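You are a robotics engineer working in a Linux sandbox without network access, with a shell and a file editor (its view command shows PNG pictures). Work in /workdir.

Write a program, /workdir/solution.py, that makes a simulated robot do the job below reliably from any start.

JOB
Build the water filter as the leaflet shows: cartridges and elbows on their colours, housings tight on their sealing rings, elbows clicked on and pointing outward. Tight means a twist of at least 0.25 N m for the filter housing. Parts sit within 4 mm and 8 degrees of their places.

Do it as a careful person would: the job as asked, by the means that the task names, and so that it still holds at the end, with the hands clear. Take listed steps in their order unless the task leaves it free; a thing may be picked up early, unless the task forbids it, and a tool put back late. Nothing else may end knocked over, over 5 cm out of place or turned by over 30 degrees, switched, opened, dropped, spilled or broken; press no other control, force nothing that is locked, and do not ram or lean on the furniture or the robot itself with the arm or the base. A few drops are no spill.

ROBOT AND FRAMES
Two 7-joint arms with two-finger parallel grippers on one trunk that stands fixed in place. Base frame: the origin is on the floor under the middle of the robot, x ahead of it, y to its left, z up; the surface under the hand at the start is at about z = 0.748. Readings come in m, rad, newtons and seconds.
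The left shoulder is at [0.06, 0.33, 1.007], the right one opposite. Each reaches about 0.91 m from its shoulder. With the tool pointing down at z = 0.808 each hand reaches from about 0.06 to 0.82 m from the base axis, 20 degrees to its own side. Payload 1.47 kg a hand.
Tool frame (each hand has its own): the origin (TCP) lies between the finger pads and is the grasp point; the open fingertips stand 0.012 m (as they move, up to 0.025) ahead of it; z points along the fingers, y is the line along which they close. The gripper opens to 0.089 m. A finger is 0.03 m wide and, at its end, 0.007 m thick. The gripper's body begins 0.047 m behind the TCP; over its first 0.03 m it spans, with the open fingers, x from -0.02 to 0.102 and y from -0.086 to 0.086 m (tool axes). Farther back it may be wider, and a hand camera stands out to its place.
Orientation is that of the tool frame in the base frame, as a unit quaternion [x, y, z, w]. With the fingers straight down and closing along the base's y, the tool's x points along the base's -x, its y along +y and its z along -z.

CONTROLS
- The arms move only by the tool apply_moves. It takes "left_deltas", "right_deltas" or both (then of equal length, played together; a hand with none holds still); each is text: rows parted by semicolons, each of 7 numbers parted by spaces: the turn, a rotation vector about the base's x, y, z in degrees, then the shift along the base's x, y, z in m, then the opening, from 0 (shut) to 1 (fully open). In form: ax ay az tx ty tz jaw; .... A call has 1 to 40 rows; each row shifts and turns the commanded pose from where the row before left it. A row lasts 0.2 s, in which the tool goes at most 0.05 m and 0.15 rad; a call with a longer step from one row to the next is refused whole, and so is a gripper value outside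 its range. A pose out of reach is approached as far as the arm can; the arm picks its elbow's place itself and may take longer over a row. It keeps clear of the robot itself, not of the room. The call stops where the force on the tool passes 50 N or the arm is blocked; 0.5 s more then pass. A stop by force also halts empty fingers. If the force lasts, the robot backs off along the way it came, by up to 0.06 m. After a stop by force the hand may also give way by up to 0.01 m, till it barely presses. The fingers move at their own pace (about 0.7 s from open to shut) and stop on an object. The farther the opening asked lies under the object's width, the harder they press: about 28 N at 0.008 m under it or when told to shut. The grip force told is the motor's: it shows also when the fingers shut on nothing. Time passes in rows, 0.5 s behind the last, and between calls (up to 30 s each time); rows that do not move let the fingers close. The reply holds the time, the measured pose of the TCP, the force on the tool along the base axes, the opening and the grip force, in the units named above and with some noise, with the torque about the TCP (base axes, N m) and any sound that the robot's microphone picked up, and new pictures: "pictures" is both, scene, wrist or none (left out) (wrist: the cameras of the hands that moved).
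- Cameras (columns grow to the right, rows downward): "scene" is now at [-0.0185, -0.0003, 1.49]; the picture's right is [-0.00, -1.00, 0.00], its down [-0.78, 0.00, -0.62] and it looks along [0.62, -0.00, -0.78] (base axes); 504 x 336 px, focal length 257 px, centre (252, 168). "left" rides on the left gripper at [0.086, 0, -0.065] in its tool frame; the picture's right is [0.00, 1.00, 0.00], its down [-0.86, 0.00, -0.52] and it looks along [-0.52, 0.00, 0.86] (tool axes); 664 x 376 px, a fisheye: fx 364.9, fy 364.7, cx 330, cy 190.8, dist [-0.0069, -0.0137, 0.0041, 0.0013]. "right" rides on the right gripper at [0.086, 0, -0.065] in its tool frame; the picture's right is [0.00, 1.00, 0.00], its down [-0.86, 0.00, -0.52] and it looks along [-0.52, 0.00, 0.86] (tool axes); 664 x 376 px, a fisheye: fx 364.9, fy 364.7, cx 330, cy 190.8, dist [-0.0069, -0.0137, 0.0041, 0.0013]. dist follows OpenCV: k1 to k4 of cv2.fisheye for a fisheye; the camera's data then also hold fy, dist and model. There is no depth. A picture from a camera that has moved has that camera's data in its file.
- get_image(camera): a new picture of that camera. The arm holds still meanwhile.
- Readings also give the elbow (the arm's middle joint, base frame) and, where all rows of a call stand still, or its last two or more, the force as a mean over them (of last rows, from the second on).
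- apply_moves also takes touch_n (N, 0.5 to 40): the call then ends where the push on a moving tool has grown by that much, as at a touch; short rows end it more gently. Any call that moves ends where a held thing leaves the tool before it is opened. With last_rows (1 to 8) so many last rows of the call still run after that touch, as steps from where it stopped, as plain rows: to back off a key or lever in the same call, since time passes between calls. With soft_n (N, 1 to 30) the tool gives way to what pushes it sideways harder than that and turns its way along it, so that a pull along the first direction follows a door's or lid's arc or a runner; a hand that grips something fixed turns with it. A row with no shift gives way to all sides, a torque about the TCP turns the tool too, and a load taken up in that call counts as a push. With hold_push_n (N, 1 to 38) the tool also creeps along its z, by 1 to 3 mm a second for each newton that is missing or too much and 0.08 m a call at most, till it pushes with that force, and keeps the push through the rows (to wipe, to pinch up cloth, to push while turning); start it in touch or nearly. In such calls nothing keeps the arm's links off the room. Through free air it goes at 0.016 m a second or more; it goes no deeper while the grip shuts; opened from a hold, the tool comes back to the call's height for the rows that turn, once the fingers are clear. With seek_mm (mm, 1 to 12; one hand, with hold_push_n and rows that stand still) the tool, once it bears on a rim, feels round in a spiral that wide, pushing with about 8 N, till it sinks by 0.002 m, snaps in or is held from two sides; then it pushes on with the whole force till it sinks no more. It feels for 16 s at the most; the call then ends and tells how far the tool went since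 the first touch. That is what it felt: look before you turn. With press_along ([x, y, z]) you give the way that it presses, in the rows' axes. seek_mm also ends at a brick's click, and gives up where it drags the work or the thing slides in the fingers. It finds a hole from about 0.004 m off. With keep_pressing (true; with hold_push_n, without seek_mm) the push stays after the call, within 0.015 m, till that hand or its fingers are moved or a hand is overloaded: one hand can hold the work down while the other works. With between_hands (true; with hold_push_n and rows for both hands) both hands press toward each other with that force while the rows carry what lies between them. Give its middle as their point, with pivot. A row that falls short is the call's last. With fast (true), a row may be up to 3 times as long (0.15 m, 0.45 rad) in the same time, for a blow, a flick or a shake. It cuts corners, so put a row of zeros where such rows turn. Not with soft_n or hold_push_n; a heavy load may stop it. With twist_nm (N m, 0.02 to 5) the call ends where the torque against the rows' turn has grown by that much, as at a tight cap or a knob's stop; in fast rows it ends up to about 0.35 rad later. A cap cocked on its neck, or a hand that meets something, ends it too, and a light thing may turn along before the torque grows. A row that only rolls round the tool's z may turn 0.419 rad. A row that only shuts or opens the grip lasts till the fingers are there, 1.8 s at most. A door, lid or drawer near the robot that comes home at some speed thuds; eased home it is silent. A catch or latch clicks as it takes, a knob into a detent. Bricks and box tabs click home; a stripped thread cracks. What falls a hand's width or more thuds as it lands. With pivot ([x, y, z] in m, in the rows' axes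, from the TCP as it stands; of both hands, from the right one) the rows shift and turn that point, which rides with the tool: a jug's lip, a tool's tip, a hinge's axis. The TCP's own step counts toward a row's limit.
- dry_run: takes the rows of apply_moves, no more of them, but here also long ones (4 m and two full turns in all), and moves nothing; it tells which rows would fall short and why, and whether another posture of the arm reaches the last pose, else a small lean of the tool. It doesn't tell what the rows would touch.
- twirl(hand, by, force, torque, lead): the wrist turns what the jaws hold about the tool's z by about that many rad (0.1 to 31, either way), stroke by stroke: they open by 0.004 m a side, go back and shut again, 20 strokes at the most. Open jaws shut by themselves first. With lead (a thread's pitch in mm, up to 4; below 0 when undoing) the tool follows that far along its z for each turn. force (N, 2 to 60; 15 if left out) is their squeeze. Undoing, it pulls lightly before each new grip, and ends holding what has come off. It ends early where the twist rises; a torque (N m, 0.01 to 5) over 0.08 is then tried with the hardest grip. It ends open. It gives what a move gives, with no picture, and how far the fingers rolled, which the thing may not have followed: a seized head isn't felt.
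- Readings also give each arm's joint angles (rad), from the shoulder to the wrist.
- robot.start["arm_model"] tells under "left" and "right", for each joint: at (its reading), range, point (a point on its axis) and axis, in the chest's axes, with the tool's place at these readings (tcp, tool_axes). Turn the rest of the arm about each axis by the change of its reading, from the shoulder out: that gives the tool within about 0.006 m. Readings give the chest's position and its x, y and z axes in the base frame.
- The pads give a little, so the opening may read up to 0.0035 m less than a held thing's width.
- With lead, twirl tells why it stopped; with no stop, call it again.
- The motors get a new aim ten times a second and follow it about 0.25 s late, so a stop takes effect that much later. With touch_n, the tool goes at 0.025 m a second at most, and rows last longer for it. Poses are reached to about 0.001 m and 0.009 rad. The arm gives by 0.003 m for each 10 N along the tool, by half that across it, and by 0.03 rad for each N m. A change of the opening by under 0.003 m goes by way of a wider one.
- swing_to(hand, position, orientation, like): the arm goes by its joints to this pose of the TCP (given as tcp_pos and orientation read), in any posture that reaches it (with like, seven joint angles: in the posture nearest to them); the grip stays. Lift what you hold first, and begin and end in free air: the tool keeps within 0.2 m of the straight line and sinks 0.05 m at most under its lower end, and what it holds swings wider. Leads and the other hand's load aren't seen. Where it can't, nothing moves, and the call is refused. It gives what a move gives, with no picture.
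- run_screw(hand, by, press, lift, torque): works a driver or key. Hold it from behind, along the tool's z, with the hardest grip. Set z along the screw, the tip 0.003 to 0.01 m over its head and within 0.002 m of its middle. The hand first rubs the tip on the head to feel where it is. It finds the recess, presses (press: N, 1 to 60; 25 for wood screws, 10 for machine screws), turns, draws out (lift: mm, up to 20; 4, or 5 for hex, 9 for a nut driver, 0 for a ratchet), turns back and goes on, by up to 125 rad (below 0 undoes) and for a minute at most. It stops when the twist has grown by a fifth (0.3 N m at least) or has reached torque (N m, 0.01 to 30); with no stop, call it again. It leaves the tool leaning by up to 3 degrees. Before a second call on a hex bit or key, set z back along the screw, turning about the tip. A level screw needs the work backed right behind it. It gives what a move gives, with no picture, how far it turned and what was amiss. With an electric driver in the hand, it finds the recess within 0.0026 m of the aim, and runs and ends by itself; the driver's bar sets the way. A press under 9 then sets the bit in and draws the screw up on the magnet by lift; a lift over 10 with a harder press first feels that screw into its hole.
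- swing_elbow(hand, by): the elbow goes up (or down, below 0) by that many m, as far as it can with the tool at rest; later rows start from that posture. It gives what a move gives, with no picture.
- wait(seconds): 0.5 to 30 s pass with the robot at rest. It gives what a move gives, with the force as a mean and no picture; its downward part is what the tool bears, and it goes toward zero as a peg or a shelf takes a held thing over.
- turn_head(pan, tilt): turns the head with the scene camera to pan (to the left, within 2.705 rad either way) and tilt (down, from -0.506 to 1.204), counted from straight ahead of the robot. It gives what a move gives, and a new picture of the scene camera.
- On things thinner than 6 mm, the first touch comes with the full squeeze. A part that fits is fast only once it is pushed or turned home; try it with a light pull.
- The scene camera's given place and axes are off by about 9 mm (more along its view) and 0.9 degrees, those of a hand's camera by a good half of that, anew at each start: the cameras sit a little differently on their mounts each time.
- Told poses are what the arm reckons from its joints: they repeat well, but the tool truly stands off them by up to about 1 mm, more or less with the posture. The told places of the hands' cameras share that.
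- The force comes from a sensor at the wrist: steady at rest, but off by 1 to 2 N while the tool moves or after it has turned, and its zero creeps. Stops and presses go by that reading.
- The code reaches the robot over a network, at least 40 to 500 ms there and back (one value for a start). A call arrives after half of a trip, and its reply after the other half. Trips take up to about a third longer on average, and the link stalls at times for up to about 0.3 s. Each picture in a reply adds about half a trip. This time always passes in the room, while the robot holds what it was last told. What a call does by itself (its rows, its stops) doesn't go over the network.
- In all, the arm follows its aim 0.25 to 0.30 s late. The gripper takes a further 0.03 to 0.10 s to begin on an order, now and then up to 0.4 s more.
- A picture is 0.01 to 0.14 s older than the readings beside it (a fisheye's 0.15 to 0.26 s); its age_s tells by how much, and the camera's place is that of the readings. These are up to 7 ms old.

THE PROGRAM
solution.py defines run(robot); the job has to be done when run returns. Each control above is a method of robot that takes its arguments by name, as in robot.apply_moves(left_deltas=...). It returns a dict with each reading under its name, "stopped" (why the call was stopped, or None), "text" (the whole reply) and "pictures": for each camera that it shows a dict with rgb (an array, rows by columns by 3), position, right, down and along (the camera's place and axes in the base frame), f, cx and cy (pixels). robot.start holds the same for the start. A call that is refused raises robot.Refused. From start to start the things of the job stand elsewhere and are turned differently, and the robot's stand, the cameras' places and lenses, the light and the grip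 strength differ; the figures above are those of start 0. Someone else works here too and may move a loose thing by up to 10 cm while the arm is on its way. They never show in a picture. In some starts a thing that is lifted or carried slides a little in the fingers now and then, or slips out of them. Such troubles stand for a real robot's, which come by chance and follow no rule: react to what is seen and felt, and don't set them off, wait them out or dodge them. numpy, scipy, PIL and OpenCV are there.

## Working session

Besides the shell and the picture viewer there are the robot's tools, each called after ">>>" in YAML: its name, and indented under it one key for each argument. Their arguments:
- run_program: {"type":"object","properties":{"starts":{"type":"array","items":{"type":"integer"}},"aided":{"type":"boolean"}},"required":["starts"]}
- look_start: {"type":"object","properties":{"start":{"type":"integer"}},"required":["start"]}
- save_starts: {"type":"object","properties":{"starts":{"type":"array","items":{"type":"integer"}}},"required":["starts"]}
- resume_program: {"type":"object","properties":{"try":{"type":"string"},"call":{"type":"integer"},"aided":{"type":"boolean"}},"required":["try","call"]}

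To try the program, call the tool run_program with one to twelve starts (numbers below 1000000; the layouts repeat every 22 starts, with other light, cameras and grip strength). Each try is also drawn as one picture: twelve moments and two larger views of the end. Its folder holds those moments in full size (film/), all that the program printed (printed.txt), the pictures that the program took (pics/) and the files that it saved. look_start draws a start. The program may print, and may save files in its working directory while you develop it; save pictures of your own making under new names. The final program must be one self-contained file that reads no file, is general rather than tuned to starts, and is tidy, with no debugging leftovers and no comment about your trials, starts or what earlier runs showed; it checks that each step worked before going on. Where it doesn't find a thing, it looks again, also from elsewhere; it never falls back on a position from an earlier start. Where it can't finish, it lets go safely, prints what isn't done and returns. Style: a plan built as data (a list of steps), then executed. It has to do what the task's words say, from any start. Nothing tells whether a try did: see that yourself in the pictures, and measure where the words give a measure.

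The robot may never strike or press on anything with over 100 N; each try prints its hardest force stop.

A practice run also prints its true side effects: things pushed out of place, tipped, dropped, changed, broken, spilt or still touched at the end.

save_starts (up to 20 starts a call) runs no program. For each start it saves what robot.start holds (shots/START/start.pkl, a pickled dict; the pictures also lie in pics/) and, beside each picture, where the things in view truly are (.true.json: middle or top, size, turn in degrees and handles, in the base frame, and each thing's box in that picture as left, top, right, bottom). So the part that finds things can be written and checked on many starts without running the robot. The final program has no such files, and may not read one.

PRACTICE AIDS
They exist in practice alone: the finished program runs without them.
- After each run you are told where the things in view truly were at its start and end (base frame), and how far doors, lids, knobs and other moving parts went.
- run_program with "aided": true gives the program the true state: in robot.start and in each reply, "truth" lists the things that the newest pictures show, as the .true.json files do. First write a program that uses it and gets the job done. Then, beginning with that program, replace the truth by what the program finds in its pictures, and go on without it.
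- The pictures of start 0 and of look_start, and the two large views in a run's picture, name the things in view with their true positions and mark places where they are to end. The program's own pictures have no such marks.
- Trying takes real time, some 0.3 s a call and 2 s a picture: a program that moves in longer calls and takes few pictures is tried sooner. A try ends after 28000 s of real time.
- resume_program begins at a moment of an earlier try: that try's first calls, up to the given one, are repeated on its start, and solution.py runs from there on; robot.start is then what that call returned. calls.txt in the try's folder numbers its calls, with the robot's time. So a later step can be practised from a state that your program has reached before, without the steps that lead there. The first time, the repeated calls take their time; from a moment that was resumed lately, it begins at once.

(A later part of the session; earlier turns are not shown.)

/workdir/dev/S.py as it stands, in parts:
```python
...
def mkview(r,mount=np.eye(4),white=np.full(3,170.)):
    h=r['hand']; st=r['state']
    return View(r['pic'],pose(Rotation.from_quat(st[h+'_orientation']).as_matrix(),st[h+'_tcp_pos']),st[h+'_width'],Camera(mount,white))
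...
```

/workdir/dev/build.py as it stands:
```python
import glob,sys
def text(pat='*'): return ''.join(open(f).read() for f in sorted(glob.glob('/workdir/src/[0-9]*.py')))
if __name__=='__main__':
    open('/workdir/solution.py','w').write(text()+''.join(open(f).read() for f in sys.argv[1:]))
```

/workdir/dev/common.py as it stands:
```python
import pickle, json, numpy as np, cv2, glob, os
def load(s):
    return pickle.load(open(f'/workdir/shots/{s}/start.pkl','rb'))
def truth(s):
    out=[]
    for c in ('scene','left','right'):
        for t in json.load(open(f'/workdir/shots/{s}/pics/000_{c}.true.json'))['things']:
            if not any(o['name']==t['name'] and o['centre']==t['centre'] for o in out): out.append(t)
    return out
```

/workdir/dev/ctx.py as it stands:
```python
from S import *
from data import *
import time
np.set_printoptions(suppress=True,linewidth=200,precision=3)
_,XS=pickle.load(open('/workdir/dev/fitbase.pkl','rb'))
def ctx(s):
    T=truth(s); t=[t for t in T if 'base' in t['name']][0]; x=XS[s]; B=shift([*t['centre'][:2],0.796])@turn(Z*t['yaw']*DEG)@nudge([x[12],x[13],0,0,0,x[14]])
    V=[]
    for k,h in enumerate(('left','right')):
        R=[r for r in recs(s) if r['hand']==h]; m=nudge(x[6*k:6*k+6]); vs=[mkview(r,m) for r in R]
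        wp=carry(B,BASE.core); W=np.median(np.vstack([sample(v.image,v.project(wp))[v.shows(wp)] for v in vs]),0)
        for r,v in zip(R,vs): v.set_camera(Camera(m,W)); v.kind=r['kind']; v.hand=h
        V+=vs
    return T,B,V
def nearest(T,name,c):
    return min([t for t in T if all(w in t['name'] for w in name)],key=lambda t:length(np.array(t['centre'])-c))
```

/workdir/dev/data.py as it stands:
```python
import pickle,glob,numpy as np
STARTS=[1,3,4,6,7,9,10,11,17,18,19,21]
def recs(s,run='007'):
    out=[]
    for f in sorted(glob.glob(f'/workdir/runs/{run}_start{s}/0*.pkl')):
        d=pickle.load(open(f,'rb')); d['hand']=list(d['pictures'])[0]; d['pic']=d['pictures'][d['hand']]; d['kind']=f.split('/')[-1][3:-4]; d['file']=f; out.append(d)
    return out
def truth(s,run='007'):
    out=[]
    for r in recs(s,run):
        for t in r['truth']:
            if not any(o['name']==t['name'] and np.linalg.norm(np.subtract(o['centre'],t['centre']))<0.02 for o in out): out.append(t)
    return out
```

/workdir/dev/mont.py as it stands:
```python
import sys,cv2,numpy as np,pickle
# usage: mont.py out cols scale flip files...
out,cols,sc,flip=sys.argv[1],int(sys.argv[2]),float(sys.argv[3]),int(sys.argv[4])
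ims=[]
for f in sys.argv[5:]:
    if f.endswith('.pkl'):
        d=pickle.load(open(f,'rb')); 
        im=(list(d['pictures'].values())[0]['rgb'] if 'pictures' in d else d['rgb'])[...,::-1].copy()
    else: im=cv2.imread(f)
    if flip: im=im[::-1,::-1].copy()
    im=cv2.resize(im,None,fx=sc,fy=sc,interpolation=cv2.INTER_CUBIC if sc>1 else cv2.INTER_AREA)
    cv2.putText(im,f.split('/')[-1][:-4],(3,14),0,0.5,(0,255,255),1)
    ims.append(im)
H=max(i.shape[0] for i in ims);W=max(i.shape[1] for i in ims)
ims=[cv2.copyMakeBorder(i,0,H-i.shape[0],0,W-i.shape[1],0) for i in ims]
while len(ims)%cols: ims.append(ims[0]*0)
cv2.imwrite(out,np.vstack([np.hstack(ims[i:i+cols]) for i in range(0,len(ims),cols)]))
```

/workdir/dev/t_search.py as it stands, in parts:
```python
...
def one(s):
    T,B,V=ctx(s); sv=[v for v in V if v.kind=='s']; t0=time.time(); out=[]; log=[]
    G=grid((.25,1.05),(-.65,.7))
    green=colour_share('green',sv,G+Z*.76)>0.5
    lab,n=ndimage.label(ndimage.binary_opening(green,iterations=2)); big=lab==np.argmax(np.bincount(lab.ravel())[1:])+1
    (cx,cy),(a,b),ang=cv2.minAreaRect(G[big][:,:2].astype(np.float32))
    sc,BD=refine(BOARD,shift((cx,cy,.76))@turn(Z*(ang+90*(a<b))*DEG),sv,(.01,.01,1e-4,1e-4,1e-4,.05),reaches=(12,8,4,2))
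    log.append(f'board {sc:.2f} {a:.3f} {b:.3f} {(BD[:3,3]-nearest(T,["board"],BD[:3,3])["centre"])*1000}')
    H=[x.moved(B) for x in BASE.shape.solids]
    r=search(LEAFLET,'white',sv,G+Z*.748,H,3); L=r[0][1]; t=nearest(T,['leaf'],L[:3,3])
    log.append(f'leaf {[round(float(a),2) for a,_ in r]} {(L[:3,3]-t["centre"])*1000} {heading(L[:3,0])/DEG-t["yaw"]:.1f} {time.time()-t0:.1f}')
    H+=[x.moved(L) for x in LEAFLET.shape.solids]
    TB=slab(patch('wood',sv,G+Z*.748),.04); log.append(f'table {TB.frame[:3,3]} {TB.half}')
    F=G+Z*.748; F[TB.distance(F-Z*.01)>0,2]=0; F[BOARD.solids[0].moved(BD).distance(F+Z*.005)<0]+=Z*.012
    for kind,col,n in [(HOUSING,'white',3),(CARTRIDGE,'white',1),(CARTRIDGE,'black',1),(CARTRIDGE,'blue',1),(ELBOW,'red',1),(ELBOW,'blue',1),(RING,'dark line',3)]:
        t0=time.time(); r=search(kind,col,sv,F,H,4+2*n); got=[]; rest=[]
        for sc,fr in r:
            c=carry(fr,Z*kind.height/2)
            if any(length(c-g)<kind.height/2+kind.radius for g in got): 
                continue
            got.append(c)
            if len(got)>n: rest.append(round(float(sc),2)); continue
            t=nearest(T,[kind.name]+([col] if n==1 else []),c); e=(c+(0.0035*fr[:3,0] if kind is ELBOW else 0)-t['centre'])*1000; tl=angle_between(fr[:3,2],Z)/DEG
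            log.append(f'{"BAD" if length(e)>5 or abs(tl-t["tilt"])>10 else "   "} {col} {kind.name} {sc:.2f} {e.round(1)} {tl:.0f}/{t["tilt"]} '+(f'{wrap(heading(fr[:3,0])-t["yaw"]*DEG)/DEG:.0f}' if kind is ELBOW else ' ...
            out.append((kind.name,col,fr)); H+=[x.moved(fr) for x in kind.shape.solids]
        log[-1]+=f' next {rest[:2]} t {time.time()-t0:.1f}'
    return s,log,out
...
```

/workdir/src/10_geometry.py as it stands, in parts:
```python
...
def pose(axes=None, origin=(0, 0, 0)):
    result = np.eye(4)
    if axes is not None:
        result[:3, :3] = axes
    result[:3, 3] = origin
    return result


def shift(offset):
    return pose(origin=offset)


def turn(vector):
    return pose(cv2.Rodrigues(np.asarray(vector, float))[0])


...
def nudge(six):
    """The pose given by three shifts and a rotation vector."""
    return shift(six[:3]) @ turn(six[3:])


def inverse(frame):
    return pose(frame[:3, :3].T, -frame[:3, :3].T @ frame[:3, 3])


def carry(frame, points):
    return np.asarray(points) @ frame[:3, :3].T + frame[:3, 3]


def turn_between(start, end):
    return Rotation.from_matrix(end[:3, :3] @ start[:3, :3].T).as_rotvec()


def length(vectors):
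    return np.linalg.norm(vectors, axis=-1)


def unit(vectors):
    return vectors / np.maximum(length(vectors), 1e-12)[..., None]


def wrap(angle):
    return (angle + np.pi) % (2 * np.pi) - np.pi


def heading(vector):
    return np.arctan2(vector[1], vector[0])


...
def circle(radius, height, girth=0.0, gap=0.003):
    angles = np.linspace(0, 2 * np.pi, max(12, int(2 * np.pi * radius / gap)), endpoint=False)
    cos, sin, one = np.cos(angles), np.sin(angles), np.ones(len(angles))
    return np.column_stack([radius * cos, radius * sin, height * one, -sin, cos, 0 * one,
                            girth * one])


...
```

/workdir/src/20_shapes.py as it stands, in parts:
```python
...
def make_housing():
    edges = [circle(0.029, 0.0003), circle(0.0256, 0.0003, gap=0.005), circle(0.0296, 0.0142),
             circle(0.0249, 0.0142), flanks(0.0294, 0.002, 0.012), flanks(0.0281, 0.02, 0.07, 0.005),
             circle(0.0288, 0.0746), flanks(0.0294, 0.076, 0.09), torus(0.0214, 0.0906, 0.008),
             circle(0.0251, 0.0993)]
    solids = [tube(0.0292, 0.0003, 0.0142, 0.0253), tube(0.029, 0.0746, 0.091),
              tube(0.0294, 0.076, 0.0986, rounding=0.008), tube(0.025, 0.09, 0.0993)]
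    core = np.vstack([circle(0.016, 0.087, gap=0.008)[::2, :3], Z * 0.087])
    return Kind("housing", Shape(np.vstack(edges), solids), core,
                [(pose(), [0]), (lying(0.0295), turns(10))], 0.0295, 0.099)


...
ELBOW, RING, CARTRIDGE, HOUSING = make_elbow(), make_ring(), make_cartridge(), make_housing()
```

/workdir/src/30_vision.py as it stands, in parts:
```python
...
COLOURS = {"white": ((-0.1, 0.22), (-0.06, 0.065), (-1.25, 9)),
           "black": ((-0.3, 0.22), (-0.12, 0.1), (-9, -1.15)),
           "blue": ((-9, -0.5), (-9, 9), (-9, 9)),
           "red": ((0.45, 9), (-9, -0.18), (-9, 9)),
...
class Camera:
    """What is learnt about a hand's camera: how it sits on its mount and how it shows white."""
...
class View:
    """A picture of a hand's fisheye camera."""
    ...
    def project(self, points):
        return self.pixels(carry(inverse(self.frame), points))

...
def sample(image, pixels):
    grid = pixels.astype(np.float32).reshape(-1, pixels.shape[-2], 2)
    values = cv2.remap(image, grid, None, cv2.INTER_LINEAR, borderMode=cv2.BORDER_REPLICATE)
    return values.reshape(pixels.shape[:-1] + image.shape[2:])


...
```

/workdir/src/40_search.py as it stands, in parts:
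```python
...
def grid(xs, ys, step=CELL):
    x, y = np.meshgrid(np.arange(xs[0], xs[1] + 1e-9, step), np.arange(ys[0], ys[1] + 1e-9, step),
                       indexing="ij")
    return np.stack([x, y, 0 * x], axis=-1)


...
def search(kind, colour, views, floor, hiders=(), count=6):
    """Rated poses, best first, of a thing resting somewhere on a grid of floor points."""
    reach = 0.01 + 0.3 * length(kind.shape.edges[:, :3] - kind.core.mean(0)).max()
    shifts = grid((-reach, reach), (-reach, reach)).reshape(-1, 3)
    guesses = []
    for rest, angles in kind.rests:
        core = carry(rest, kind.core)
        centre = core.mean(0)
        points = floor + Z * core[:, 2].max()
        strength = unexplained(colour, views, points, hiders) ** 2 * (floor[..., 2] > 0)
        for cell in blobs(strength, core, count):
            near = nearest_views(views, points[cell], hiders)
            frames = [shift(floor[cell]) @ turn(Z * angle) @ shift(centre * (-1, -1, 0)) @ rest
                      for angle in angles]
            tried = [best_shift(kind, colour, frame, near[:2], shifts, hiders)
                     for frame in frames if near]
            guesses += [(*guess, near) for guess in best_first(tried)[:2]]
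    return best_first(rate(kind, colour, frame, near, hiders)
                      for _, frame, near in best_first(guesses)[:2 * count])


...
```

View /workdir/dev/a.png

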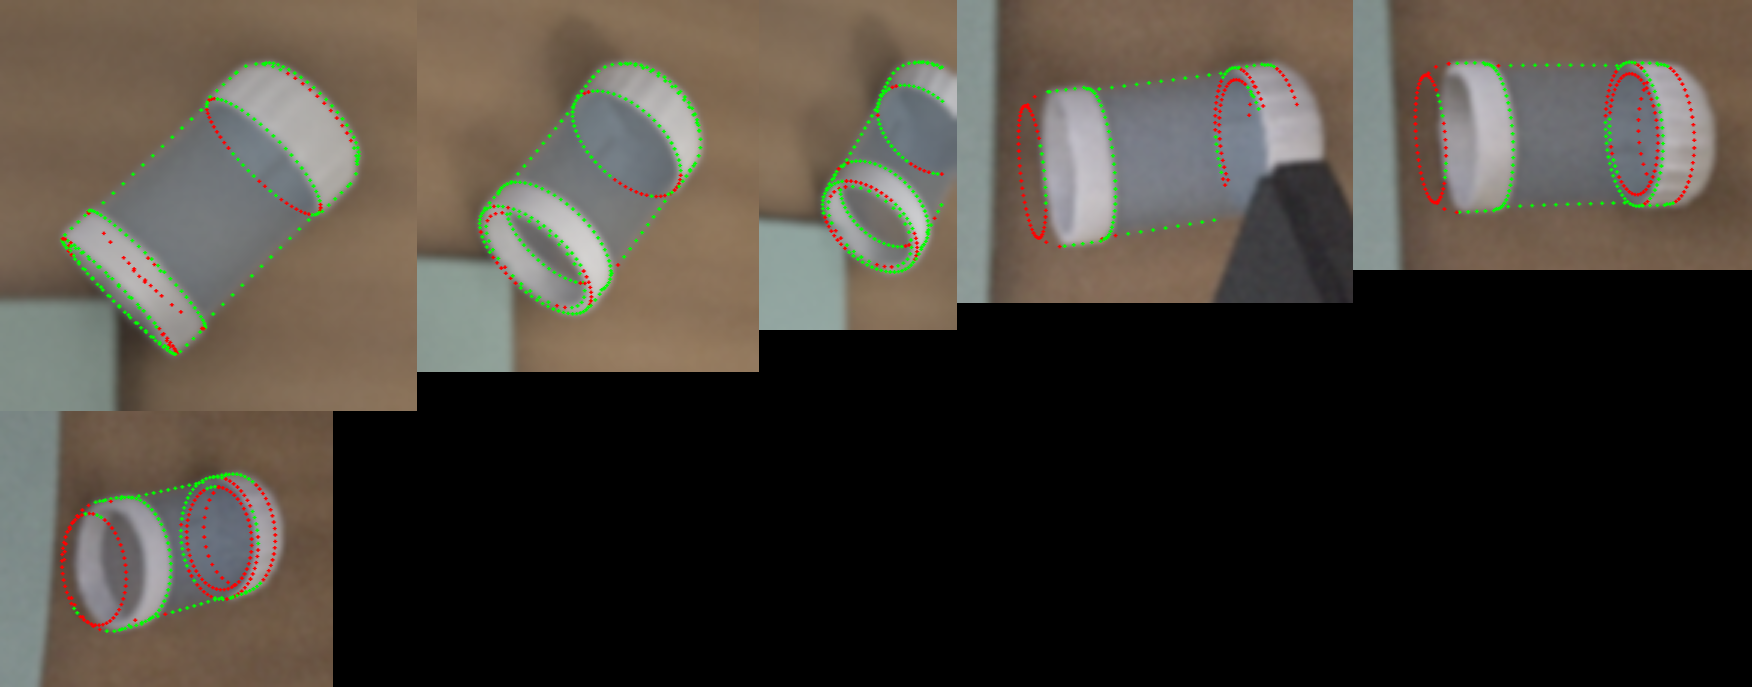

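```bash
cd /workdir; python - <<'EOF'
s=open('/workdir/src/30_vision.py').read()
s=s.replace('''           "black": ((-0.3, 0.22), (-0.12, 0.1), (-9, -1.15)),
''','''           "pale": ((-0.33, 0.22), (-0.06, 0.06), (-1.4, 9)),
           "grey": ((-0.25, 0.22), (-0.12, 0.065), (-9, 9)),
''')
open('/workdir/src/30_vision.py','w').write(s)
s=open('/workdir/src/20_shapes.py').read()
s=s.replace("core = np.vstack([circle(0.016, 0.087, gap=0.008)[::2, :3], Z * 0.087])","core = np.vstack([circle(0.016, 0.087, gap=1)[::2, :3], circle(0.026, 0.008, gap=1)[1::3, :3]])")
open('/workdir/src/20_shapes.py','w').write(s)
s=open('/workdir/src/40_search.py').read()
s=s.replace("floor + Z * core[:, 2].max()","floor + Z * np.quantile(core[:, 2], 0.75)")
open('/workdir/src/40_search.py','w').write(s)
s=open('/workdir/dev/t_search.py').read()
s=s.replace("(HOUSING,'white',3),(CARTRIDGE,'white',1),(CARTRIDGE,'black',1)","(HOUSING,'pale',3),(CARTRIDGE,'grey',2)")
open('/workdir/dev/t_search.py','w').write(s)
EOF
cat > src/50_arm.py <<'EOF'


# ---------------------------------------------------------------------------
# One arm: its moves, its reach and the room it takes
# ---------------------------------------------------------------------------

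FULL_OPENING = 0.0887
DOWN = pose(np.diag([1.0, -1, -1]))     # fingers down, camera on the side away from the robot
CAMERA = pose([[-0.00061, -0.85592, -0.5171], [1, -0.0005, -0.00036], [0, -0.5171, 0.85592]],
              (0.08658, -0.00018, -0.06483))
ARM_LENGTH, WRIST_BACK, WRIST_ASIDE = 0.649, 0.247, 0.076


class Setback(Exception):
    """A step did not work out; the text says what was seen or felt."""


class Hand:
    def __init__(self, robot, side):
        self.robot, self.side = robot, side
        self.sign = 1 if side == "left" else -1
        self.shoulder = np.array(robot.start["chest position"]) + (0.06, 0.33 * self.sign, 0)
        self.camera = Camera()
        self.read(robot.start)
        self.opening = self.width

    def read(self, reply):
        def reading(name):
            return np.array(reply[f"{self.side}_{name}"])

        self.tool = pose(Rotation.from_quat(reading("orientation")).as_matrix(), reading("tcp_pos"))
        self.force, self.moment = reading("contact_force"), reading("moment")
        self.width = float(reading("width"))
        self.stopped, self.text = reply.get("stopped"), reply.get("text", "")
        self.reply = reply  # DEV

    def rows(self, poses):
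        jaw = min(1, self.opening / FULL_OPENING)
        rows = [np.r_[turn_between(old, new) / DEG, new[:3, 3] - old[:3, 3], jaw]
                for old, new in zip(poses, poses[1:])]
        return {f"{self.side}_deltas": ";".join(" ".join(f"{value:.6f}" for value in row)
                                                for row in rows)}

    def play(self, poses, **options):
        """Go through the poses, one a row; returns why the move stopped early, if it did."""
        poses = [self.tool, *poses]
        for first in range(0, len(poses) - 1, 40):
            self.read(self.robot.apply_moves(**self.rows(poses[first:first + 41]), **options))
            if self.stopped:
                break
        return self.stopped

    def lean_and_roll(self, tools):
        """The tool's lean as a rotation vector, the arm's heading and the roll counted from it."""
        axis = np.cross(-Z, tools[..., :3, 2])
        lean = unit(axis) * np.arctan2(length(axis), -tools[..., 2, 2])[..., None]
        outward = heading((tools[..., :3, 3] - 0.1 * tools[..., :3, 2] - self.shoulder).T)
        front = Rotation.from_rotvec(-lean).apply(tools[..., :3, 0].copy())
        return lean, outward, wrap(heading(front.T) - outward)

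    def stretch(self, start, end, pace=1.0):
        """Poses from start to end that ease in and out and never wind the wrist past its back."""
        ends = np.array([np.r_[tool[:3, 3], lean, outward + roll] for tool in (start, end)
                         for lean, outward, roll in [self.lean_and_roll(tool)]])
        change = ends[1] - ends[0]
        count = int(max(length(change[:3]) / 0.045, length(change[3:]) / 0.12) / pace)
        steps = np.cumsum([0.5] + [1] * count + [0.5, 0.2])
        return [nudge(at[:6]) @ turn(Z * at[6]) @ DOWN
                for at in ends[0] + np.outer(steps / steps[-1], change)]

    def path(self, stations, pace=1.0):
        return [step for start, end in zip(stations, stations[1:])
                if not np.allclose(start, end, atol=1e-5) for step in self.stretch(start, end, pace)]

    def go(self, *stations, pace=1.0):
        """Move through free air and come to rest."""
        if self.play(self.path([self.tool, *stations], pace) + [stations[-1]] * 2):
            raise Setback(f"the {self.side} hand stopped: {self.stopped}")

    def grip(self, opening):
        self.opening = max(0, opening)
        self.play([self.tool] * 2)

    def look(self):
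        picture = self.robot.get_image(camera=self.side)["pictures"][self.side]
        return View(picture, self.tool, self.width, self.camera)

    def wrist(self, tools):
        """Where the forearm ends: behind the tool and beside its axis, toward the shoulder."""
        along = tools[..., :3, 2]
        behind = tools[..., :3, 3] - WRIST_BACK * along
        outward = unit((behind - self.shoulder) * (1, 1, 0))
        return behind - WRIST_ASIDE * unit(np.cross(along, np.cross(Z, outward)))
EOF
cat > dev/x_probe.py <<'EOF'


def run(robot):
    import pickle
    rng=np.random.default_rng(int(abs(robot.start['left_tcp_pos'][1]*1e5)))
    L,R=Hand(robot,'left'),Hand(robot,'right')
    L.go(shift((0.33,0.5,1.07))@DOWN); R.go(shift((0.45,-0.25,0.98))@DOWN)
    out=[]
    for i in range(260):
        p=np.array([rng.uniform(.28,.9),rng.uniform(-.55,.3),rng.uniform(.76,1.0)])
        if i%3==0: p[:2]=rng.uniform(.28,.48),rng.uniform(-.4,.15)
        az=heading(p-R.shoulder); la=az+rng.normal(0,1.1); lean=rng.uniform(0,70)*DEG
        t=shift(p)@turn(np.array([np.sin(la),-np.cos(la),0])*lean)@turn(Z*(az+rng.uniform(-2.6,2.6)))@DOWN
        if length(R.wrist(t)-R.shoulder)>.7: continue
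        hi=t.copy(); hi[2,3]=max(p[2]+.03,.92)
        P=R.path([R.tool,hi,t],2.0)[:40]
        try: txt=robot.dry_run(**R.rows([R.tool]+P))['text']
        except robot.Refused as e: txt='REF '+str(e)
        out.append((P,txt))
    pickle.dump(out,open('probe.pkl','wb'))
EOF
python dev/build.py dev/x_probe.py; cd dev; export OMP_NUM_THREADS=1 OPENBLAS_NUM_THREADS=1; (python t_search.py > o.txt 2>&1 &)
```

```text
(no output)
```

>>> run_program:
  starts: [0,1,3]
  aided: true

```text
start 0: the program ran to its end; ended at 46 s after 225 calls; force stops 0; side effects: none; picture: runs/008_start0/film.png
truly, at the start (base frame, m): filter base middle [0.67, 0.04, 0.79], turned -90.0 degrees; sealing ring middle [0.525, 0.13, 0.77], turned -90.0 degrees; white filter cartridge middle [0.761, 0.141, 0.8], turned -176.0 degrees; sealing ring middle [0.525, 0.04, 0.77], turned -90.0 degrees; black filter cartridge middle [0.72, 0.405, 0.788], turned 33.0 degrees; sealing ring middle [0.525, -0.05, 0.77], turned -90.0 degrees; blue filter cartridge middle [0.478, 0.206, 0.8], turned 113.0 degrees; filter housing middle [0.405, -0.138, 0.777], turned 96.0 degrees; filter housing middle [0.757, -0.178, 0.809], turned 81.0 degrees; filter housing middle [0.556, -0.289, 0.809], turned -146.0 degrees; red elbow connector middle [0.45, -0.033, 0.764], turned -12.0 degrees; blue elbow connector middle [0.439, 0.12, 0.764], turned 0.0 degrees; green draining board middle [0.62, 0.04, 0.758], turned -90.0 degrees
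truly, at the end (base frame, m): filter base middle [0.67, 0.04, 0.79], turned -90.0 degrees; sealing ring middle [0.525, 0.13, 0.77], turned -90.0 degrees; white filter cartridge middle [0.761, 0.141, 0.8], turned -176.0 degrees; sealing ring middle [0.525, 0.04, 0.77], turned -90.0 degrees; black filter cartridge middle [0.72, 0.405, 0.788], turned 33.0 degrees; sealing ring middle [0.525, -0.05, 0.77], turned -90.0 degrees; blue filter cartridge middle [0.478, 0.206, 0.8], turned 113.0 degrees; filter housing middle [0.405, -0.138, 0.777], turned 96.0 degrees; filter housing middle [0.757, -0.178, 0.809], turned 81.0 degrees; filter housing middle [0.556, -0.289, 0.809], turned -146.0 degrees; red elbow connector middle [0.45, -0.033, 0.764], turned -12.0 degrees; blue elbow connector middle [0.439, 0.12, 0.764], turned 0.0 degrees; green draining board middle [0.62, 0.04, 0.758], turned -90.0 degrees

start 1: the program ran to its end; ended at 36 s after 242 calls; force stops 0; side effects: none; picture: runs/008_start1/film.png
truly, at the start (base frame, m): filter base middle [0.68, 0.109, 0.79], turned -90.0 degrees; sealing ring middle [0.534, 0.198, 0.77], turned -90.0 degrees; white filter cartridge middle [0.853, 0.376, 0.766], turned 88.0 degrees; sealing ring middle [0.535, 0.108, 0.77], turned -90.0 degrees; black filter cartridge middle [0.441, 0.235, 0.788], turned 163.0 degrees; sealing ring middle [0.535, 0.018, 0.77], turned -90.0 degrees; blue filter cartridge middle [0.441, 0.321, 0.788], turned -161.0 degrees; filter housing middle [0.406, -0.141, 0.778], turned 93.0 degrees; filter housing middle [0.837, -0.198, 0.777], turned -94.0 degrees; filter housing middle [0.671, -0.302, 0.778], turned 180.0 degrees; red elbow connector middle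 [0.452, -0.073, 0.759], turned 89.0 degrees; blue elbow connector middle [0.762, 0.227, 0.776], turned -23.0 degrees; green draining board middle [0.63, 0.109, 0.758], turned -90.0 degrees
truly, at the end (base frame, m): filter base middle [0.68, 0.109, 0.79], turned -90.0 degrees; sealing ring middle [0.534, 0.198, 0.77], turned -90.0 degrees; white filter cartridge middle [0.853, 0.376, 0.766], turned 88.0 degrees; sealing ring middle [0.535, 0.108, 0.77], turned -90.0 degrees; black filter cartridge middle [0.441, 0.235, 0.788], turned 163.0 degrees; sealing ring middle [0.535, 0.018, 0.77], turned -90.0 degrees; blue filter cartridge middle [0.441, 0.321, 0.788], turned -161.0 degrees; filter housing middle [0.406, -0.141, 0.778], turned 93.0 degrees; filter housing middle [0.837, -0.198, 0.777], turned -94.0 degrees; filter housing middle [0.671, -0.302, 0.778], turned 180.0 degrees; red elbow connector middle [0.452, -0.073, 0.759], turned 89.0 degrees; blue elbow connector middle [0.762, 0.227, 0.776], turned -23.0 degrees

start 3: the program ran to its end; ended at 62 s after 238 calls; force stops 0; side effects: none; picture: runs/008_start3/film.png
truly, at the start (base frame, m): filter base middle [0.715, -0.051, 0.79], turned -87.0 degrees; sealing ring middle [0.566, 0.031, 0.77], turned -87.0 degrees; white filter cartridge middle [0.452, -0.076, 0.766], turned -83.0 degrees; sealing ring middle [0.57, -0.059, 0.77], turned -87.0 degrees; black filter cartridge middle [0.772, 0.356, 0.788], turned 49.0 degrees; sealing ring middle [0.575, -0.149, 0.77], turned -87.0 degrees; blue filter cartridge middle [0.633, 0.218, 0.8], turned -102.0 degrees; filter housing middle [0.738, -0.417, 0.797], turned -77.0 degrees; filter housing middle [0.618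, -0.335, 0.809], turned 30.0 degrees; filter housing middle [0.46, -0.283, 0.778], turned -80.0 degrees; red elbow connector middle [0.743, -0.284, 0.776], turned 37.0 degrees; blue elbow connector middle [0.483, 0.09, 0.757], turned -85.0 degrees; green draining board middle [0.665, -0.054, 0.758], turned -87.0 degrees
truly, at the end (base frame, m): filter base middle [0.715, -0.051, 0.79], turned -87.0 degrees; sealing ring middle [0.566, 0.031, 0.77], turned -87.0 degrees; white filter cartridge middle [0.452, -0.076, 0.766], turned -83.0 degrees; sealing ring middle [0.57, -0.059, 0.77], turned -87.0 degrees; black filter cartridge middle [0.772, 0.356, 0.788], turned 49.0 degrees; sealing ring middle [0.575, -0.149, 0.77], turned -87.0 degrees; blue filter cartridge middle [0.633, 0.218, 0.8], turned -102.0 degrees; filter housing middle [0.738, -0.417, 0.797], turned -77.0 degrees; filter housing middle [0.618, -0.335, 0.809], turned 30.0 degrees; filter housing middle [0.46, -0.283, 0.778], turned -80.0 degrees; red elbow connector middle [0.743, -0.284, 0.776], turned 37.0 degrees; blue elbow connector middle [0.483, 0.09, 0.757], turned -85.0 degrees; green draining board middle [0.665, -0.054, 0.758], turned -87.0 degrees
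```

```bash
cd /workdir/dev; cat > t3.py <<'EOF'
from S import *
import pickle,re,collections,common
np.set_printoptions(suppress=True,linewidth=200,precision=2)
class RB: start=common.load(0)
R=Hand(RB,'right'); D=sum([pickle.load(open(f'../runs/008_start{s}/probe.pkl','rb')) for s in(0,1,3)],[])
print(collections.Counter(re.sub(r'[-0-9.]+','#',t)[:110] for P,t in D).most_common(8))
rows=[]
for P,t in D:
    P=np.array(P); W=R.wrist(P); d=length(W-R.shoulder); lean,az,roll=R.lean_and_roll(P[-1]); la=wrap(heading(P[-1][:3,2])-az)
    rows.append((d.max(),d.min(),'short' in t or 'REF' in t,P[-1][:3,3],W[-1],length(lean)/DEG,la/DEG,roll/DEG,len(P),t))
for lo,hi in((.6,.63),(.63,.64),(.64,.645),(.645,.65),(.65,.66),(.66,.7)): print(lo,np.mean([r[2] for r in rows if lo<r[0]<=hi]))
n=0
for r in sorted(rows,key=lambda r:r[4][0]):
    if r[0]<.635 and (r[2] or r[4][0]<.17): print('F' if r[2] else ' ',f'{r[0]:.2f} {r[1]:.2f}',r[3],r[4],'lean %.0f az %.0f roll %.0f n %d'%r[5:9],r[9][29:140] if r[2] else '')
print(len(rows))
EOF
python t3.py; grep -E "BAD|Error" o.txt;  for k in "housing" "grey cart" ; do echo $k; grep "$k" o.txt | sed -E 's/.*(housing|cartridge|elbow|ring) ([0-9.]+) .*/\2/' | sort | tr '\n' ' '; echo; grep "$k" o.txt | grep -o 'next \[[0-9.]*' | cut -c7- | sort | tr '\n' ' '; echo; done; ls ../runs/008_start0/film
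```

```text
[('every row is in reach', 642), ('right hand would fall short: row #, #, #, #, # (row #: the arm is stretched; short by # m and # rad; no clear ', 14), ('right hand would fall short: row #, #, #, #, #, # (row #: the arm is stretched; short by # m and # rad; no cle', 10), ('right hand would fall short: row #, #, #, # (row #: joint #, # at its end (# is at the shoulder); short by # m', 4), ('right hand would fall short: row #, #, #, # (row #: the arm is stretched; short by # m and # rad; no clear pos', 3), ('right hand would fall short: row #, #, #, #, # (row #: joint #, # at its end (# is at the shoulder); short by ', 3), ('right hand would fall short: row # (row #: the arm is stretched; short by # m and # rad; another posture of th', 3), ('right hand would fall short: row #, #, #, #, #, # (row #: joint # at its end (# is at the shoulder); short by ', 2)]
0.6 0.0
0.63 0.0
0.64 0.0
0.645 0.0
0.65 0.6666666666666666
0.66 1.0
F 0.37 0.10 [ 0.28 -0.31  0.99] [ 0.05 -0.33  1.1 ] lean 49 az -7 roll 59 n 12 row 9, 10, 11, 12 (row 9: joint 2, 4 at its end (1 is at the shoulder); short by 0.004 m and 0.035 rad; another
  0.38 0.26 [0.29 0.03 0.95] [ 0.06 -0.02  1.06] lean 67 az -75 roll 72 n 17 
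F 0.37 0.06 [ 0.3  -0.29  0.93] [ 0.07 -0.29  1.05] lean 59 az -41 roll -147 n 16 row 11, 12, 13, 14, 15, 16 (row 11: joint 4, 7 at its end (1 is at the shoulder); short by 0.014 m and 0.192 ra
  0.36 0.16 [ 0.28 -0.04  0.87] [ 0.07 -0.16  0.97] lean 58 az -49 roll -7 n 11 
  0.37 0.25 [ 0.29 -0.01  0.94] [ 0.08 -0.08  1.08] lean 52 az -67 roll 40 n 14 
  0.36 0.11 [ 0.29 -0.32  0.97] [ 0.08 -0.31  1.12] lean 40 az -23 roll 39 n 10 
F 0.36 0.05 [ 0.3  -0.26  0.79] [ 0.09 -0.3   0.94] lean 42 az -25 roll 44 n 12 row 6, 7, 8, 9, 10, 11, 12 (row 6: joint 4 at its end (1 is at the shoulder); short by 0.003 m and 0.035 rad; n
  0.37 0.21 [ 0.3  -0.02  0.94] [ 0.09 -0.12  1.03] lean 58 az -51 roll 75 n 16 
  0.35 0.12 [ 0.28 -0.11  0.86] [ 0.09 -0.21  1.  ] lean 47 az -43 roll -36 n 9 
F 0.36 0.03 [ 0.34 -0.36  0.93] [ 0.09 -0.32  0.96] lean 65 az -11 roll 51 n 11 row 6, 7, 8, 9, 10, 11 (row 6: joint 4 at its end (1 is at the shoulder); short by 0.021 m and 0.209 rad; no cl
F 0.37 0.06 [ 0.35 -0.36  0.88] [ 0.09 -0.35  0.91] lean 66 az 13 roll -131 n 17 row 10, 11, 12, 13, 14, 15, 16, 17 (row 10: joint 4 at its end (1 is at the shoulder); short by 0.011 m and 0.1
F 0.38 0.05 [ 0.32 -0.32  0.84] [ 0.1  -0.29  0.96] lean 50 az -34 roll 127 n 16 row 11, 12, 13, 14, 15, 16 (row 11: joint 4 at its end (1 is at the shoulder); short by 0.009 m and 0.122 rad; 
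  0.36 0.27 [0.32 0.14 0.96] [0.1  0.01 0.99] lean 68 az -45 roll -106 n 11 
F 0.37 0.06 [ 0.31 -0.27  0.86] [ 0.1  -0.38  0.98] lean 66 az 48 roll -101 n 14 row 8, 9, 10, 11, 12, 13, 14 (row 8: joint 2, 4 at its end (1 is at the shoulder); short by 0.004 m and 0.052 r
F 0.37 0.06 [ 0.32 -0.2   0.88] [ 0.1  -0.29  0.99] lean 49 az -15 roll -144 n 14 row 9, 10, 11, 12, 13, 14 (row 9: joint 4, 7 at its end (1 is at the shoulder); short by 0.009 m and 0.105 rad;
  0.46 0.33 [0.28 0.15 0.9 ] [0.1  0.12 1.08] lean 46 az -85 roll -7 n 11 
F 0.34 0.07 [ 0.29 -0.24  0.81] [ 0.11 -0.28  0.98] lean 34 az -33 roll -5 n 9 row 6, 7, 8, 9 (row 6: joint 2, 4 at its end (1 is at the shoulder); short by 0.005 m and 0.0 rad; another post
  0.36 0.11 [ 0.34 -0.18  0.76] [ 0.11 -0.23  0.88] lean 53 az -40 roll 5 n 11 
F 0.36 0.07 [ 0.36 -0.3   1.  ] [ 0.11 -0.34  1.05] lean 62 az 12 roll 2 n 10 row 7, 8, 9, 10 (row 7: joint 2, 4 at its end (1 is at the shoulder); short by 0.005 m and 0.052 rad; another p
  0.36 0.30 [ 0.31 -0.06  0.96] [ 0.11 -0.01  1.11] lean 64 az -91 roll -81 n 10 
  0.39 0.31 [0.28 0.19 0.9 ] [0.11 0.05 1.04] lean 44 az -49 roll -58 n 11 
F 0.50 0.34 [0.31 0.22 0.77] [0.12 0.16 0.93] lean 51 az -79 roll -67 n 12 row 9, 10, 11, 12 (row 9: the arm would meet the other arm; short by 0.011 m and 0.0 rad; another posture of th
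  0.35 0.12 [ 0.35 -0.5   0.78] [ 0.12 -0.44  0.87] lean 58 az 36 roll 69 n 11 
F 0.36 0.07 [ 0.37 -0.33  0.95] [ 0.12 -0.38  1.  ] lean 65 az 29 roll 57 n 11 row 7, 8, 9, 10, 11 (row 7: joint 2, 4 at its end (1 is at the shoulder); short by 0.009 m and 0.105 rad; anoth
  0.37 0.18 [ 0.37 -0.06  0.79] [ 0.12 -0.14  0.83] lean 68 az -44 roll 8 n 13 
F 0.34 0.07 [ 0.32 -0.35  0.78] [ 0.12 -0.36  0.95] lean 33 az 23 roll 10 n 9 row 6, 7, 8, 9 (row 6: joint 2, 4 at its end (1 is at the shoulder); short by 0.022 m and 0.0 rad; another post
F 0.37 0.12 [ 0.37 -0.21  0.88] [ 0.12 -0.23  0.95] lean 62 az -38 roll -121 n 13 row 9, 10, 11, 12, 13 (row 9: joint 4, 7 at its end (1 is at the shoulder); short by 0.003 m and 0.052 rad; ano
  0.37 0.10 [ 0.35 -0.18  0.87] [ 0.13 -0.26  0.97] lean 53 az -21 roll 45 n 12 
  0.37 0.13 [ 0.33 -0.27  0.94] [ 0.13 -0.27  1.1 ] lean 40 az -41 roll 39 n 11 
  0.38 0.10 [ 0.36 -0.38  0.98] [ 0.13 -0.3   1.08] lean 54 az -28 roll 141 n 16 
F 0.38 0.08 [ 0.37 -0.26  0.91] [ 0.13 -0.3   1.02] lean 49 az -6 roll -140 n 15 row 11, 12, 13, 14, 15 (row 11: joint 4, 7 at its end (1 is at the shoulder); short by 0.005 m and 0.087 rad; a
  0.37 0.22 [ 0.3  -0.05  0.86] [ 0.13 -0.13  1.04] lean 34 az -53 roll -142 n 12 
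F 0.52 0.34 [0.37 0.22 0.77] [0.13 0.17 0.87] lean 63 az -74 roll 67 n 17 row 12, 13, 14, 15, 16, 17 (row 12: the arm would meet the other arm; short by 0.019 m and 0.105 rad; another p
  0.37 0.10 [ 0.38 -0.27  0.81] [ 0.14 -0.26  0.9 ] lean 56 az -35 roll 79 n 15 
  0.38 0.12 [ 0.38 -0.21  0.88] [ 0.14 -0.23  0.96] lean 58 az -35 roll 125 n 17 
  0.37 0.21 [ 0.35 -0.22  0.99] [ 0.14 -0.18  1.13] lean 57 az -66 roll -86 n 11 
  0.37 0.19 [ 0.29 -0.27  0.99] [ 0.14 -0.35  1.18] lean 33 az 48 roll 52 n 10 
  0.37 0.32 [ 0.29 -0.15  0.99] [ 0.14 -0.07  1.18] lean 53 az -101 roll -77 n 10 
  0.38 0.12 [ 0.31 -0.19  0.96] [ 0.14 -0.33  1.09] lean 45 az 31 roll 76 n 13 
  0.38 0.26 [ 0.29 -0.17  0.91] [ 0.14 -0.11  1.11] lean 47 az -94 roll 103 n 17 
  0.37 0.19 [0.35 0.01 0.85] [ 0.14 -0.14  0.88] lean 68 az -25 roll 16 n 13 
  0.36 0.10 [ 0.39 -0.32  0.97] [ 0.14 -0.38  1.03] lean 62 az 27 roll 33 n 10 
  0.37 0.08 [ 0.39 -0.33  0.9 ] [ 0.14 -0.34  0.98] lean 57 az 3 roll -70 n 12 
  0.38 0.17 [ 0.29 -0.38  0.95] [ 0.14 -0.34  1.16] lean 17 az -12 roll -83 n 12 
  0.38 0.11 [ 0.38 -0.18  0.83] [ 0.14 -0.28  0.89] lean 60 az -7 roll 137 n 18 
F 0.38 0.10 [ 0.29 -0.26  0.83] [ 0.14 -0.29  1.04] lean 18 az -23 roll -147 n 16 row 14, 15, 16 (row 14: joint 4, 7 at its end (1 is at the shoulder); short by 0.01 m and 0.0 rad; another post
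  0.37 0.24 [0.32 0.01 0.96] [ 0.15 -0.12  1.09] lean 45 az -31 roll -7 n 10 
  0.36 0.18 [ 0.35 -0.17  0.82] [ 0.15 -0.17  0.99] lean 45 az -61 roll -72 n 11 
  0.42 0.33 [0.38 0.17 0.97] [0.15 0.08 1.02] lean 65 az -57 roll -113 n 11 
  0.38 0.28 [0.28 0.24 0.85] [0.15 0.02 0.9 ] lean 62 az -16 roll -82 n 11 
  0.38 0.21 [0.29 0.02 0.95] [ 0.15 -0.15  1.08] lean 42 az -12 roll 122 n 19 
  0.37 0.13 [ 0.39 -0.26  0.91] [ 0.15 -0.24  1.  ] lean 56 az -40 roll -81 n 12 
  0.37 0.12 [ 0.36 -0.41  0.85] [ 0.15 -0.41  1.  ] lean 43 az 37 roll 76 n 11 
F 0.37 0.10 [ 0.32 -0.43  0.81] [ 0.15 -0.36  0.99] lean 29 az -3 roll -31 n 11 row 9, 10, 11 (row 9: the arm would meet the robot's body; short by 0.008 m and 0.0 rad; another posture of the
  0.36 0.10 [ 0.36 -0.25  0.79] [ 0.16 -0.37  0.9 ] lean 54 az 41 roll 24 n 11 
  0.38 0.16 [ 0.3  -0.36  0.92] [ 0.16 -0.31  1.13] lean 23 az -39 roll 139 n 16 
  0.38 0.13 [ 0.32 -0.38  0.9 ] [ 0.16 -0.26  1.06] lean 52 az -62 roll 111 n 15 
  0.38 0.11 [ 0.36 -0.22  0.92] [ 0.16 -0.29  1.05] lean 41 az -2 roll 68 n 13 
  0.36 0.12 [ 0.39 -0.39  0.9 ] [ 0.16 -0.4   1.01] lean 51 az 32 roll -12 n 10 
  0.38 0.12 [ 0.33 -0.38  0.82] [ 0.16 -0.4   1.01] lean 30 az 46 roll -110 n 16 
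  0.38 0.31 [ 0.32 -0.17  0.97] [ 0.16 -0.06  1.14] lean 58 az -98 roll 80 n 16 
  0.39 0.33 [0.29 0.14 0.77] [0.16 0.03 0.97] lean 28 az -46 roll -133 n 12 
  0.38 0.15 [ 0.32 -0.18  0.87] [ 0.16 -0.24  1.07] lean 25 az -31 roll 77 n 14 
  0.37 0.12 [ 0.35 -0.41  0.82] [ 0.16 -0.27  0.94] lean 59 az -53 roll -53 n 12 
  0.36 0.11 [ 0.41 -0.39  0.9 ] [ 0.16 -0.32  0.94] lean 63 az -13 roll 35 n 11 
  0.38 0.11 [ 0.4  -0.39  0.91] [ 0.16 -0.36  1.01] lean 51 az 6 roll -117 n 16 
  0.36 0.12 [ 0.33 -0.49  0.81] [ 0.16 -0.39  0.99] lean 30 az -3 roll 56 n 10 
  0.37 0.29 [0.3  0.08 0.81] [ 0.17 -0.06  0.98] lean 33 az -27 roll 10 n 12 
  0.37 0.19 [ 0.38 -0.15  0.92] [ 0.17 -0.18  1.05] lean 46 az -43 roll 17 n 11 
  0.38 0.31 [0.3  0.06 0.77] [ 0.17 -0.03  0.97] lean 27 az -51 roll 40 n 14 
  0.37 0.14 [ 0.38 -0.1   0.88] [ 0.17 -0.24  0.91] lean 66 az -3 roll 65 n 14 
  0.37 0.17 [ 0.31 -0.28  0.94] [ 0.17 -0.42  1.11] lean 56 az 70 roll 103 n 14 
  0.37 0.11 [ 0.36 -0.25  0.82] [ 0.17 -0.3   0.98] lean 34 az 3 roll -67 n 11 
  0.38 0.19 [0.34 0.   0.95] [ 0.17 -0.18  1.02] lean 57 az -7 roll 103 n 17 
F 0.38 0.17 [ 0.44 -0.25  0.97] [ 0.19 -0.22  1.01] lean 65 az -36 roll -151 n 16 row 12, 13, 14, 15, 16 (row 12: the arm would meet the robot's body; short by 0.001 m and 0.122 rad; another po
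699
housing
0.64 0.65 0.68 0.69 0.69 0.69 0.70 0.70 0.70 0.70 0.71 0.71 0.71 0.72 0.73 0.73 0.74 0.74 0.74 0.74 0.75 0.75 0.75 0.75 0.76 0.76 0.76 0.76 0.76 0.77 0.77 0.77 0.78 0.78 0.78 0.79 
0.15 0.16 0.18 0.2 0.22 0.23 0.23 0.26 0.26 0.27 0.28 0.35 
grey cart
0.72 0.73 0.73 0.73 0.74 0.75 0.75 0.75 0.76 0.77 0.79 0.81 0.82 0.83 0.85 0.86 0.87 0.88 0.89 0.89 0.89 0.89 0.90 0.92 
0.3 0.39 0.41 0.41 0.42 0.43 0.46 0.46 0.54 0.55 0.58 0.67 
00_0s.png
01_7s.png
02_14s.png
03_14s.png
04_19s.png
05_24s.png
06_29s.png
07_34s.png
08_39s.png
09_39s.png
10_44s.png
11_46s.png
```

```bash
cd /workdir; python dev/mont.py dev/a.png 2 1 0 runs/008_start0/film/11_46s.png $(ls runs/006_start0/film/*.png | sed -n '4p;8p;11p')
```

```text
(no output)
```

View /workdir/dev/a.png

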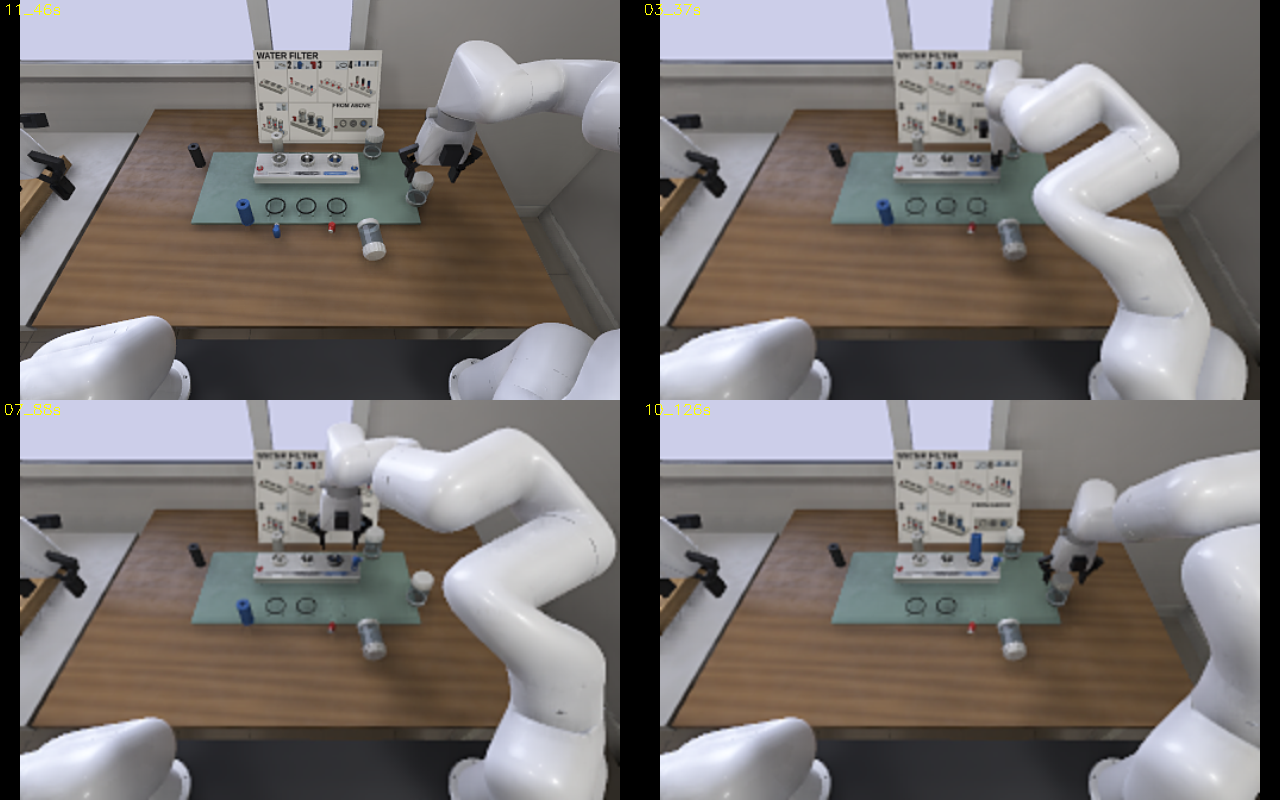

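```bash
cd /workdir/dev; export OMP_NUM_THREADS=1 OPENBLAS_NUM_THREADS=1; cat > t2.py <<'EOF'
from ctx import *
import common
for s in range(22):
    T=common.truth(s); b=nearest(T,['board'],Z); F=shift(b['centre'])@turn(Z*b['yaw']*DEG)
    print(s,b['yaw'],[(carry(inverse(F),t['centre'])[:2]*1000).round().astype(int).tolist() for t in T if 'ring' in t['name'] or 'base' in t['name']],nearest(T,['base'],Z)['yaw'],end=' | ')
print({t['name'] for s in range(40) for t in common.truth(s)},{tuple(nearest(common.truth(s),['base'],Z)['foot_top_z']) for s in range(40)},np.ptp([common.load(s)['chest position'] for s in range(40)],axis=0))
print(np.array([common.load(s)['left_tcp_pos']+common.load(s)['right_tcp_pos'] for s in range(40)]).min(0),np.array([common.load(s)['left_tcp_pos']+common.load(s)['right_tcp_pos'] for s in range(40)]).max(0))
print(common.load(0)['text'][:1500])
# rails picture
d=pickle.load(open('../runs/006_start0/009r.pkl','rb')); d['hand']='right'; d['pic']=d['pictures']['right']; v=mkview(d,nudge(np.load('c0r.npy')))
G=grid((.465,.585),(-.11,.1),.00025)+Z*.768; im=sample(v.image,v.project(G)).astype(np.uint8)[...,::-1].copy(); im[::40,::40]=(0,255,255); im[240,240]=(0,0,255)
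T,B,V=ctx(21); v=V[0]
cv2.imwrite('a.png',np.hstack([im[::-1,::-1],cv2.resize(v.image.astype(np.uint8)[...,::-1],(850,481))]))
EOF
python t2.py
```

```text
0 -90.0 [[0, 50], [-90, -95], [0, -95], [90, -95]] -90.0 | 1 -90.0 [[0, 50], [-89, -96], [1, -95], [91, -95]] -90.0 | 2 -89.0 [[1, 50], [-90, -95], [0, -95], [90, -96]] -89.0 | 3 -87.0 [[0, 50], [-90, -94], [0, -95], [90, -95]] -87.0 | 4 -90.0 [[0, 50], [-89, -96], [1, -95], [91, -95]] -90.0 | 5 -89.0 [[0, 50], [-91, -94], [-1, -95], [89, -96]] -89.0 | 6 -90.0 [[0, 50], [-90, -95], [0, -95], [90, -95]] -90.0 | 7 -90.0 [[0, 50], [-90, -95], [0, -95], [90, -95]] -90.0 | 8 -90.0 [[-1, 50], [-90, -95], [0, -95], [90, -95]] -90.0 | 9 -90.0 [[0, 50], [-90, -95], [0, -95], [90, -95]] -90.0 | 10 -90.0 [[0, 50], [-90, -95], [0, -95], [90, -95]] -90.0 | 11 -90.0 [[0, 50], [-90, -95], [0, -95], [90, -95]] -90.0 | 12 -90.0 [[0, 50], [-90, -95], [0, -95], [90, -95]] -90.0 | 13 -90.0 [[0, 50], [-90, -95], [0, -95], [90, -95]] -90.0 | 14 -91.0 [[0, 50], [-90, -95], [0, -95], [90, -94]] -91.0 | 15 -91.0 [[-1, 50], [-90, -95], [0, -95], [90, -94]] -91.0 | 16 -88.0 [[0, 50], [-88, -96], [2, -95], [92, -94]] -88.0 | 17 -90.0 [[0, 50], [-90, -95], [0, -95], [90, -95]] -90.0 | 18 -91.0 [[0, 50], [-89, -96], [1, -95], [91, -94]] -91.0 | 19 -90.0 [[0, 50], [-90, -95], [0, -95], [90, -95]] -90.0 | 20 -90.0 [[0, 50], [-90, -95], [0, -95], [90, -95]] -90.0 | 21 -90.0 [[-18, 44], [-90, -95], [0, -95], [90, -95]] 85.0 | {'white filter cartridge', 'filter housing', 'filter base', 'sealing ring', 'red elbow connector', 'black filter cartridge', 'blue elbow connector', 'blue filter cartridge', 'green draining board', 'water filter leaflet'} {(0.76, 0.82)} [0. 0. 0.]
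[ 0.337  0.095  1.012  0.346 -0.26   1.012] [ 0.553  0.352  1.122  0.505 -0.073  1.122]
t: 0.0
left_tcp_pos: [0.4322, 0.1662, 1.047]
left_orientation: [0.0, 1.0, 0.0, 0.001]
left_contact_force: [0.0, 0.0, 0.0]
left_moment: [0.0, 0.0, 0.0]
left_width: 0.0887
left_grasp_force: 0.1
left_joint angles: [0.695, -0.255, -0.246, 2.068, -0.065, 1.321, -2.67]
left_elbow: [0.0489, 0.3559, 1.303]
right_tcp_pos: [0.4333, -0.1624, 1.0383]
right_orientation: [0.0, 1.0, 0.0, 0.0]
right_contact_force: [0.0, 0.0, 0.0]
right_moment: [0.0, 0.0, 0.0]
right_width: 0.0887
right_grasp_force: 0.0
right_joint angles: [1.445, -0.396, -0.867, 2.073, -0.307, 1.342, -2.452]
right_elbow: [0.0901, -0.4159, 1.2899]
chest position: [0.0001, -0.0, 1.0069]
chest axes: [[1.0, 0.0004, 0.0], [-0.0004, 1.0, 0.0], [0.0, 0.0, 1.0]]
head pan, tilt: [-0.003, 0.901]
```

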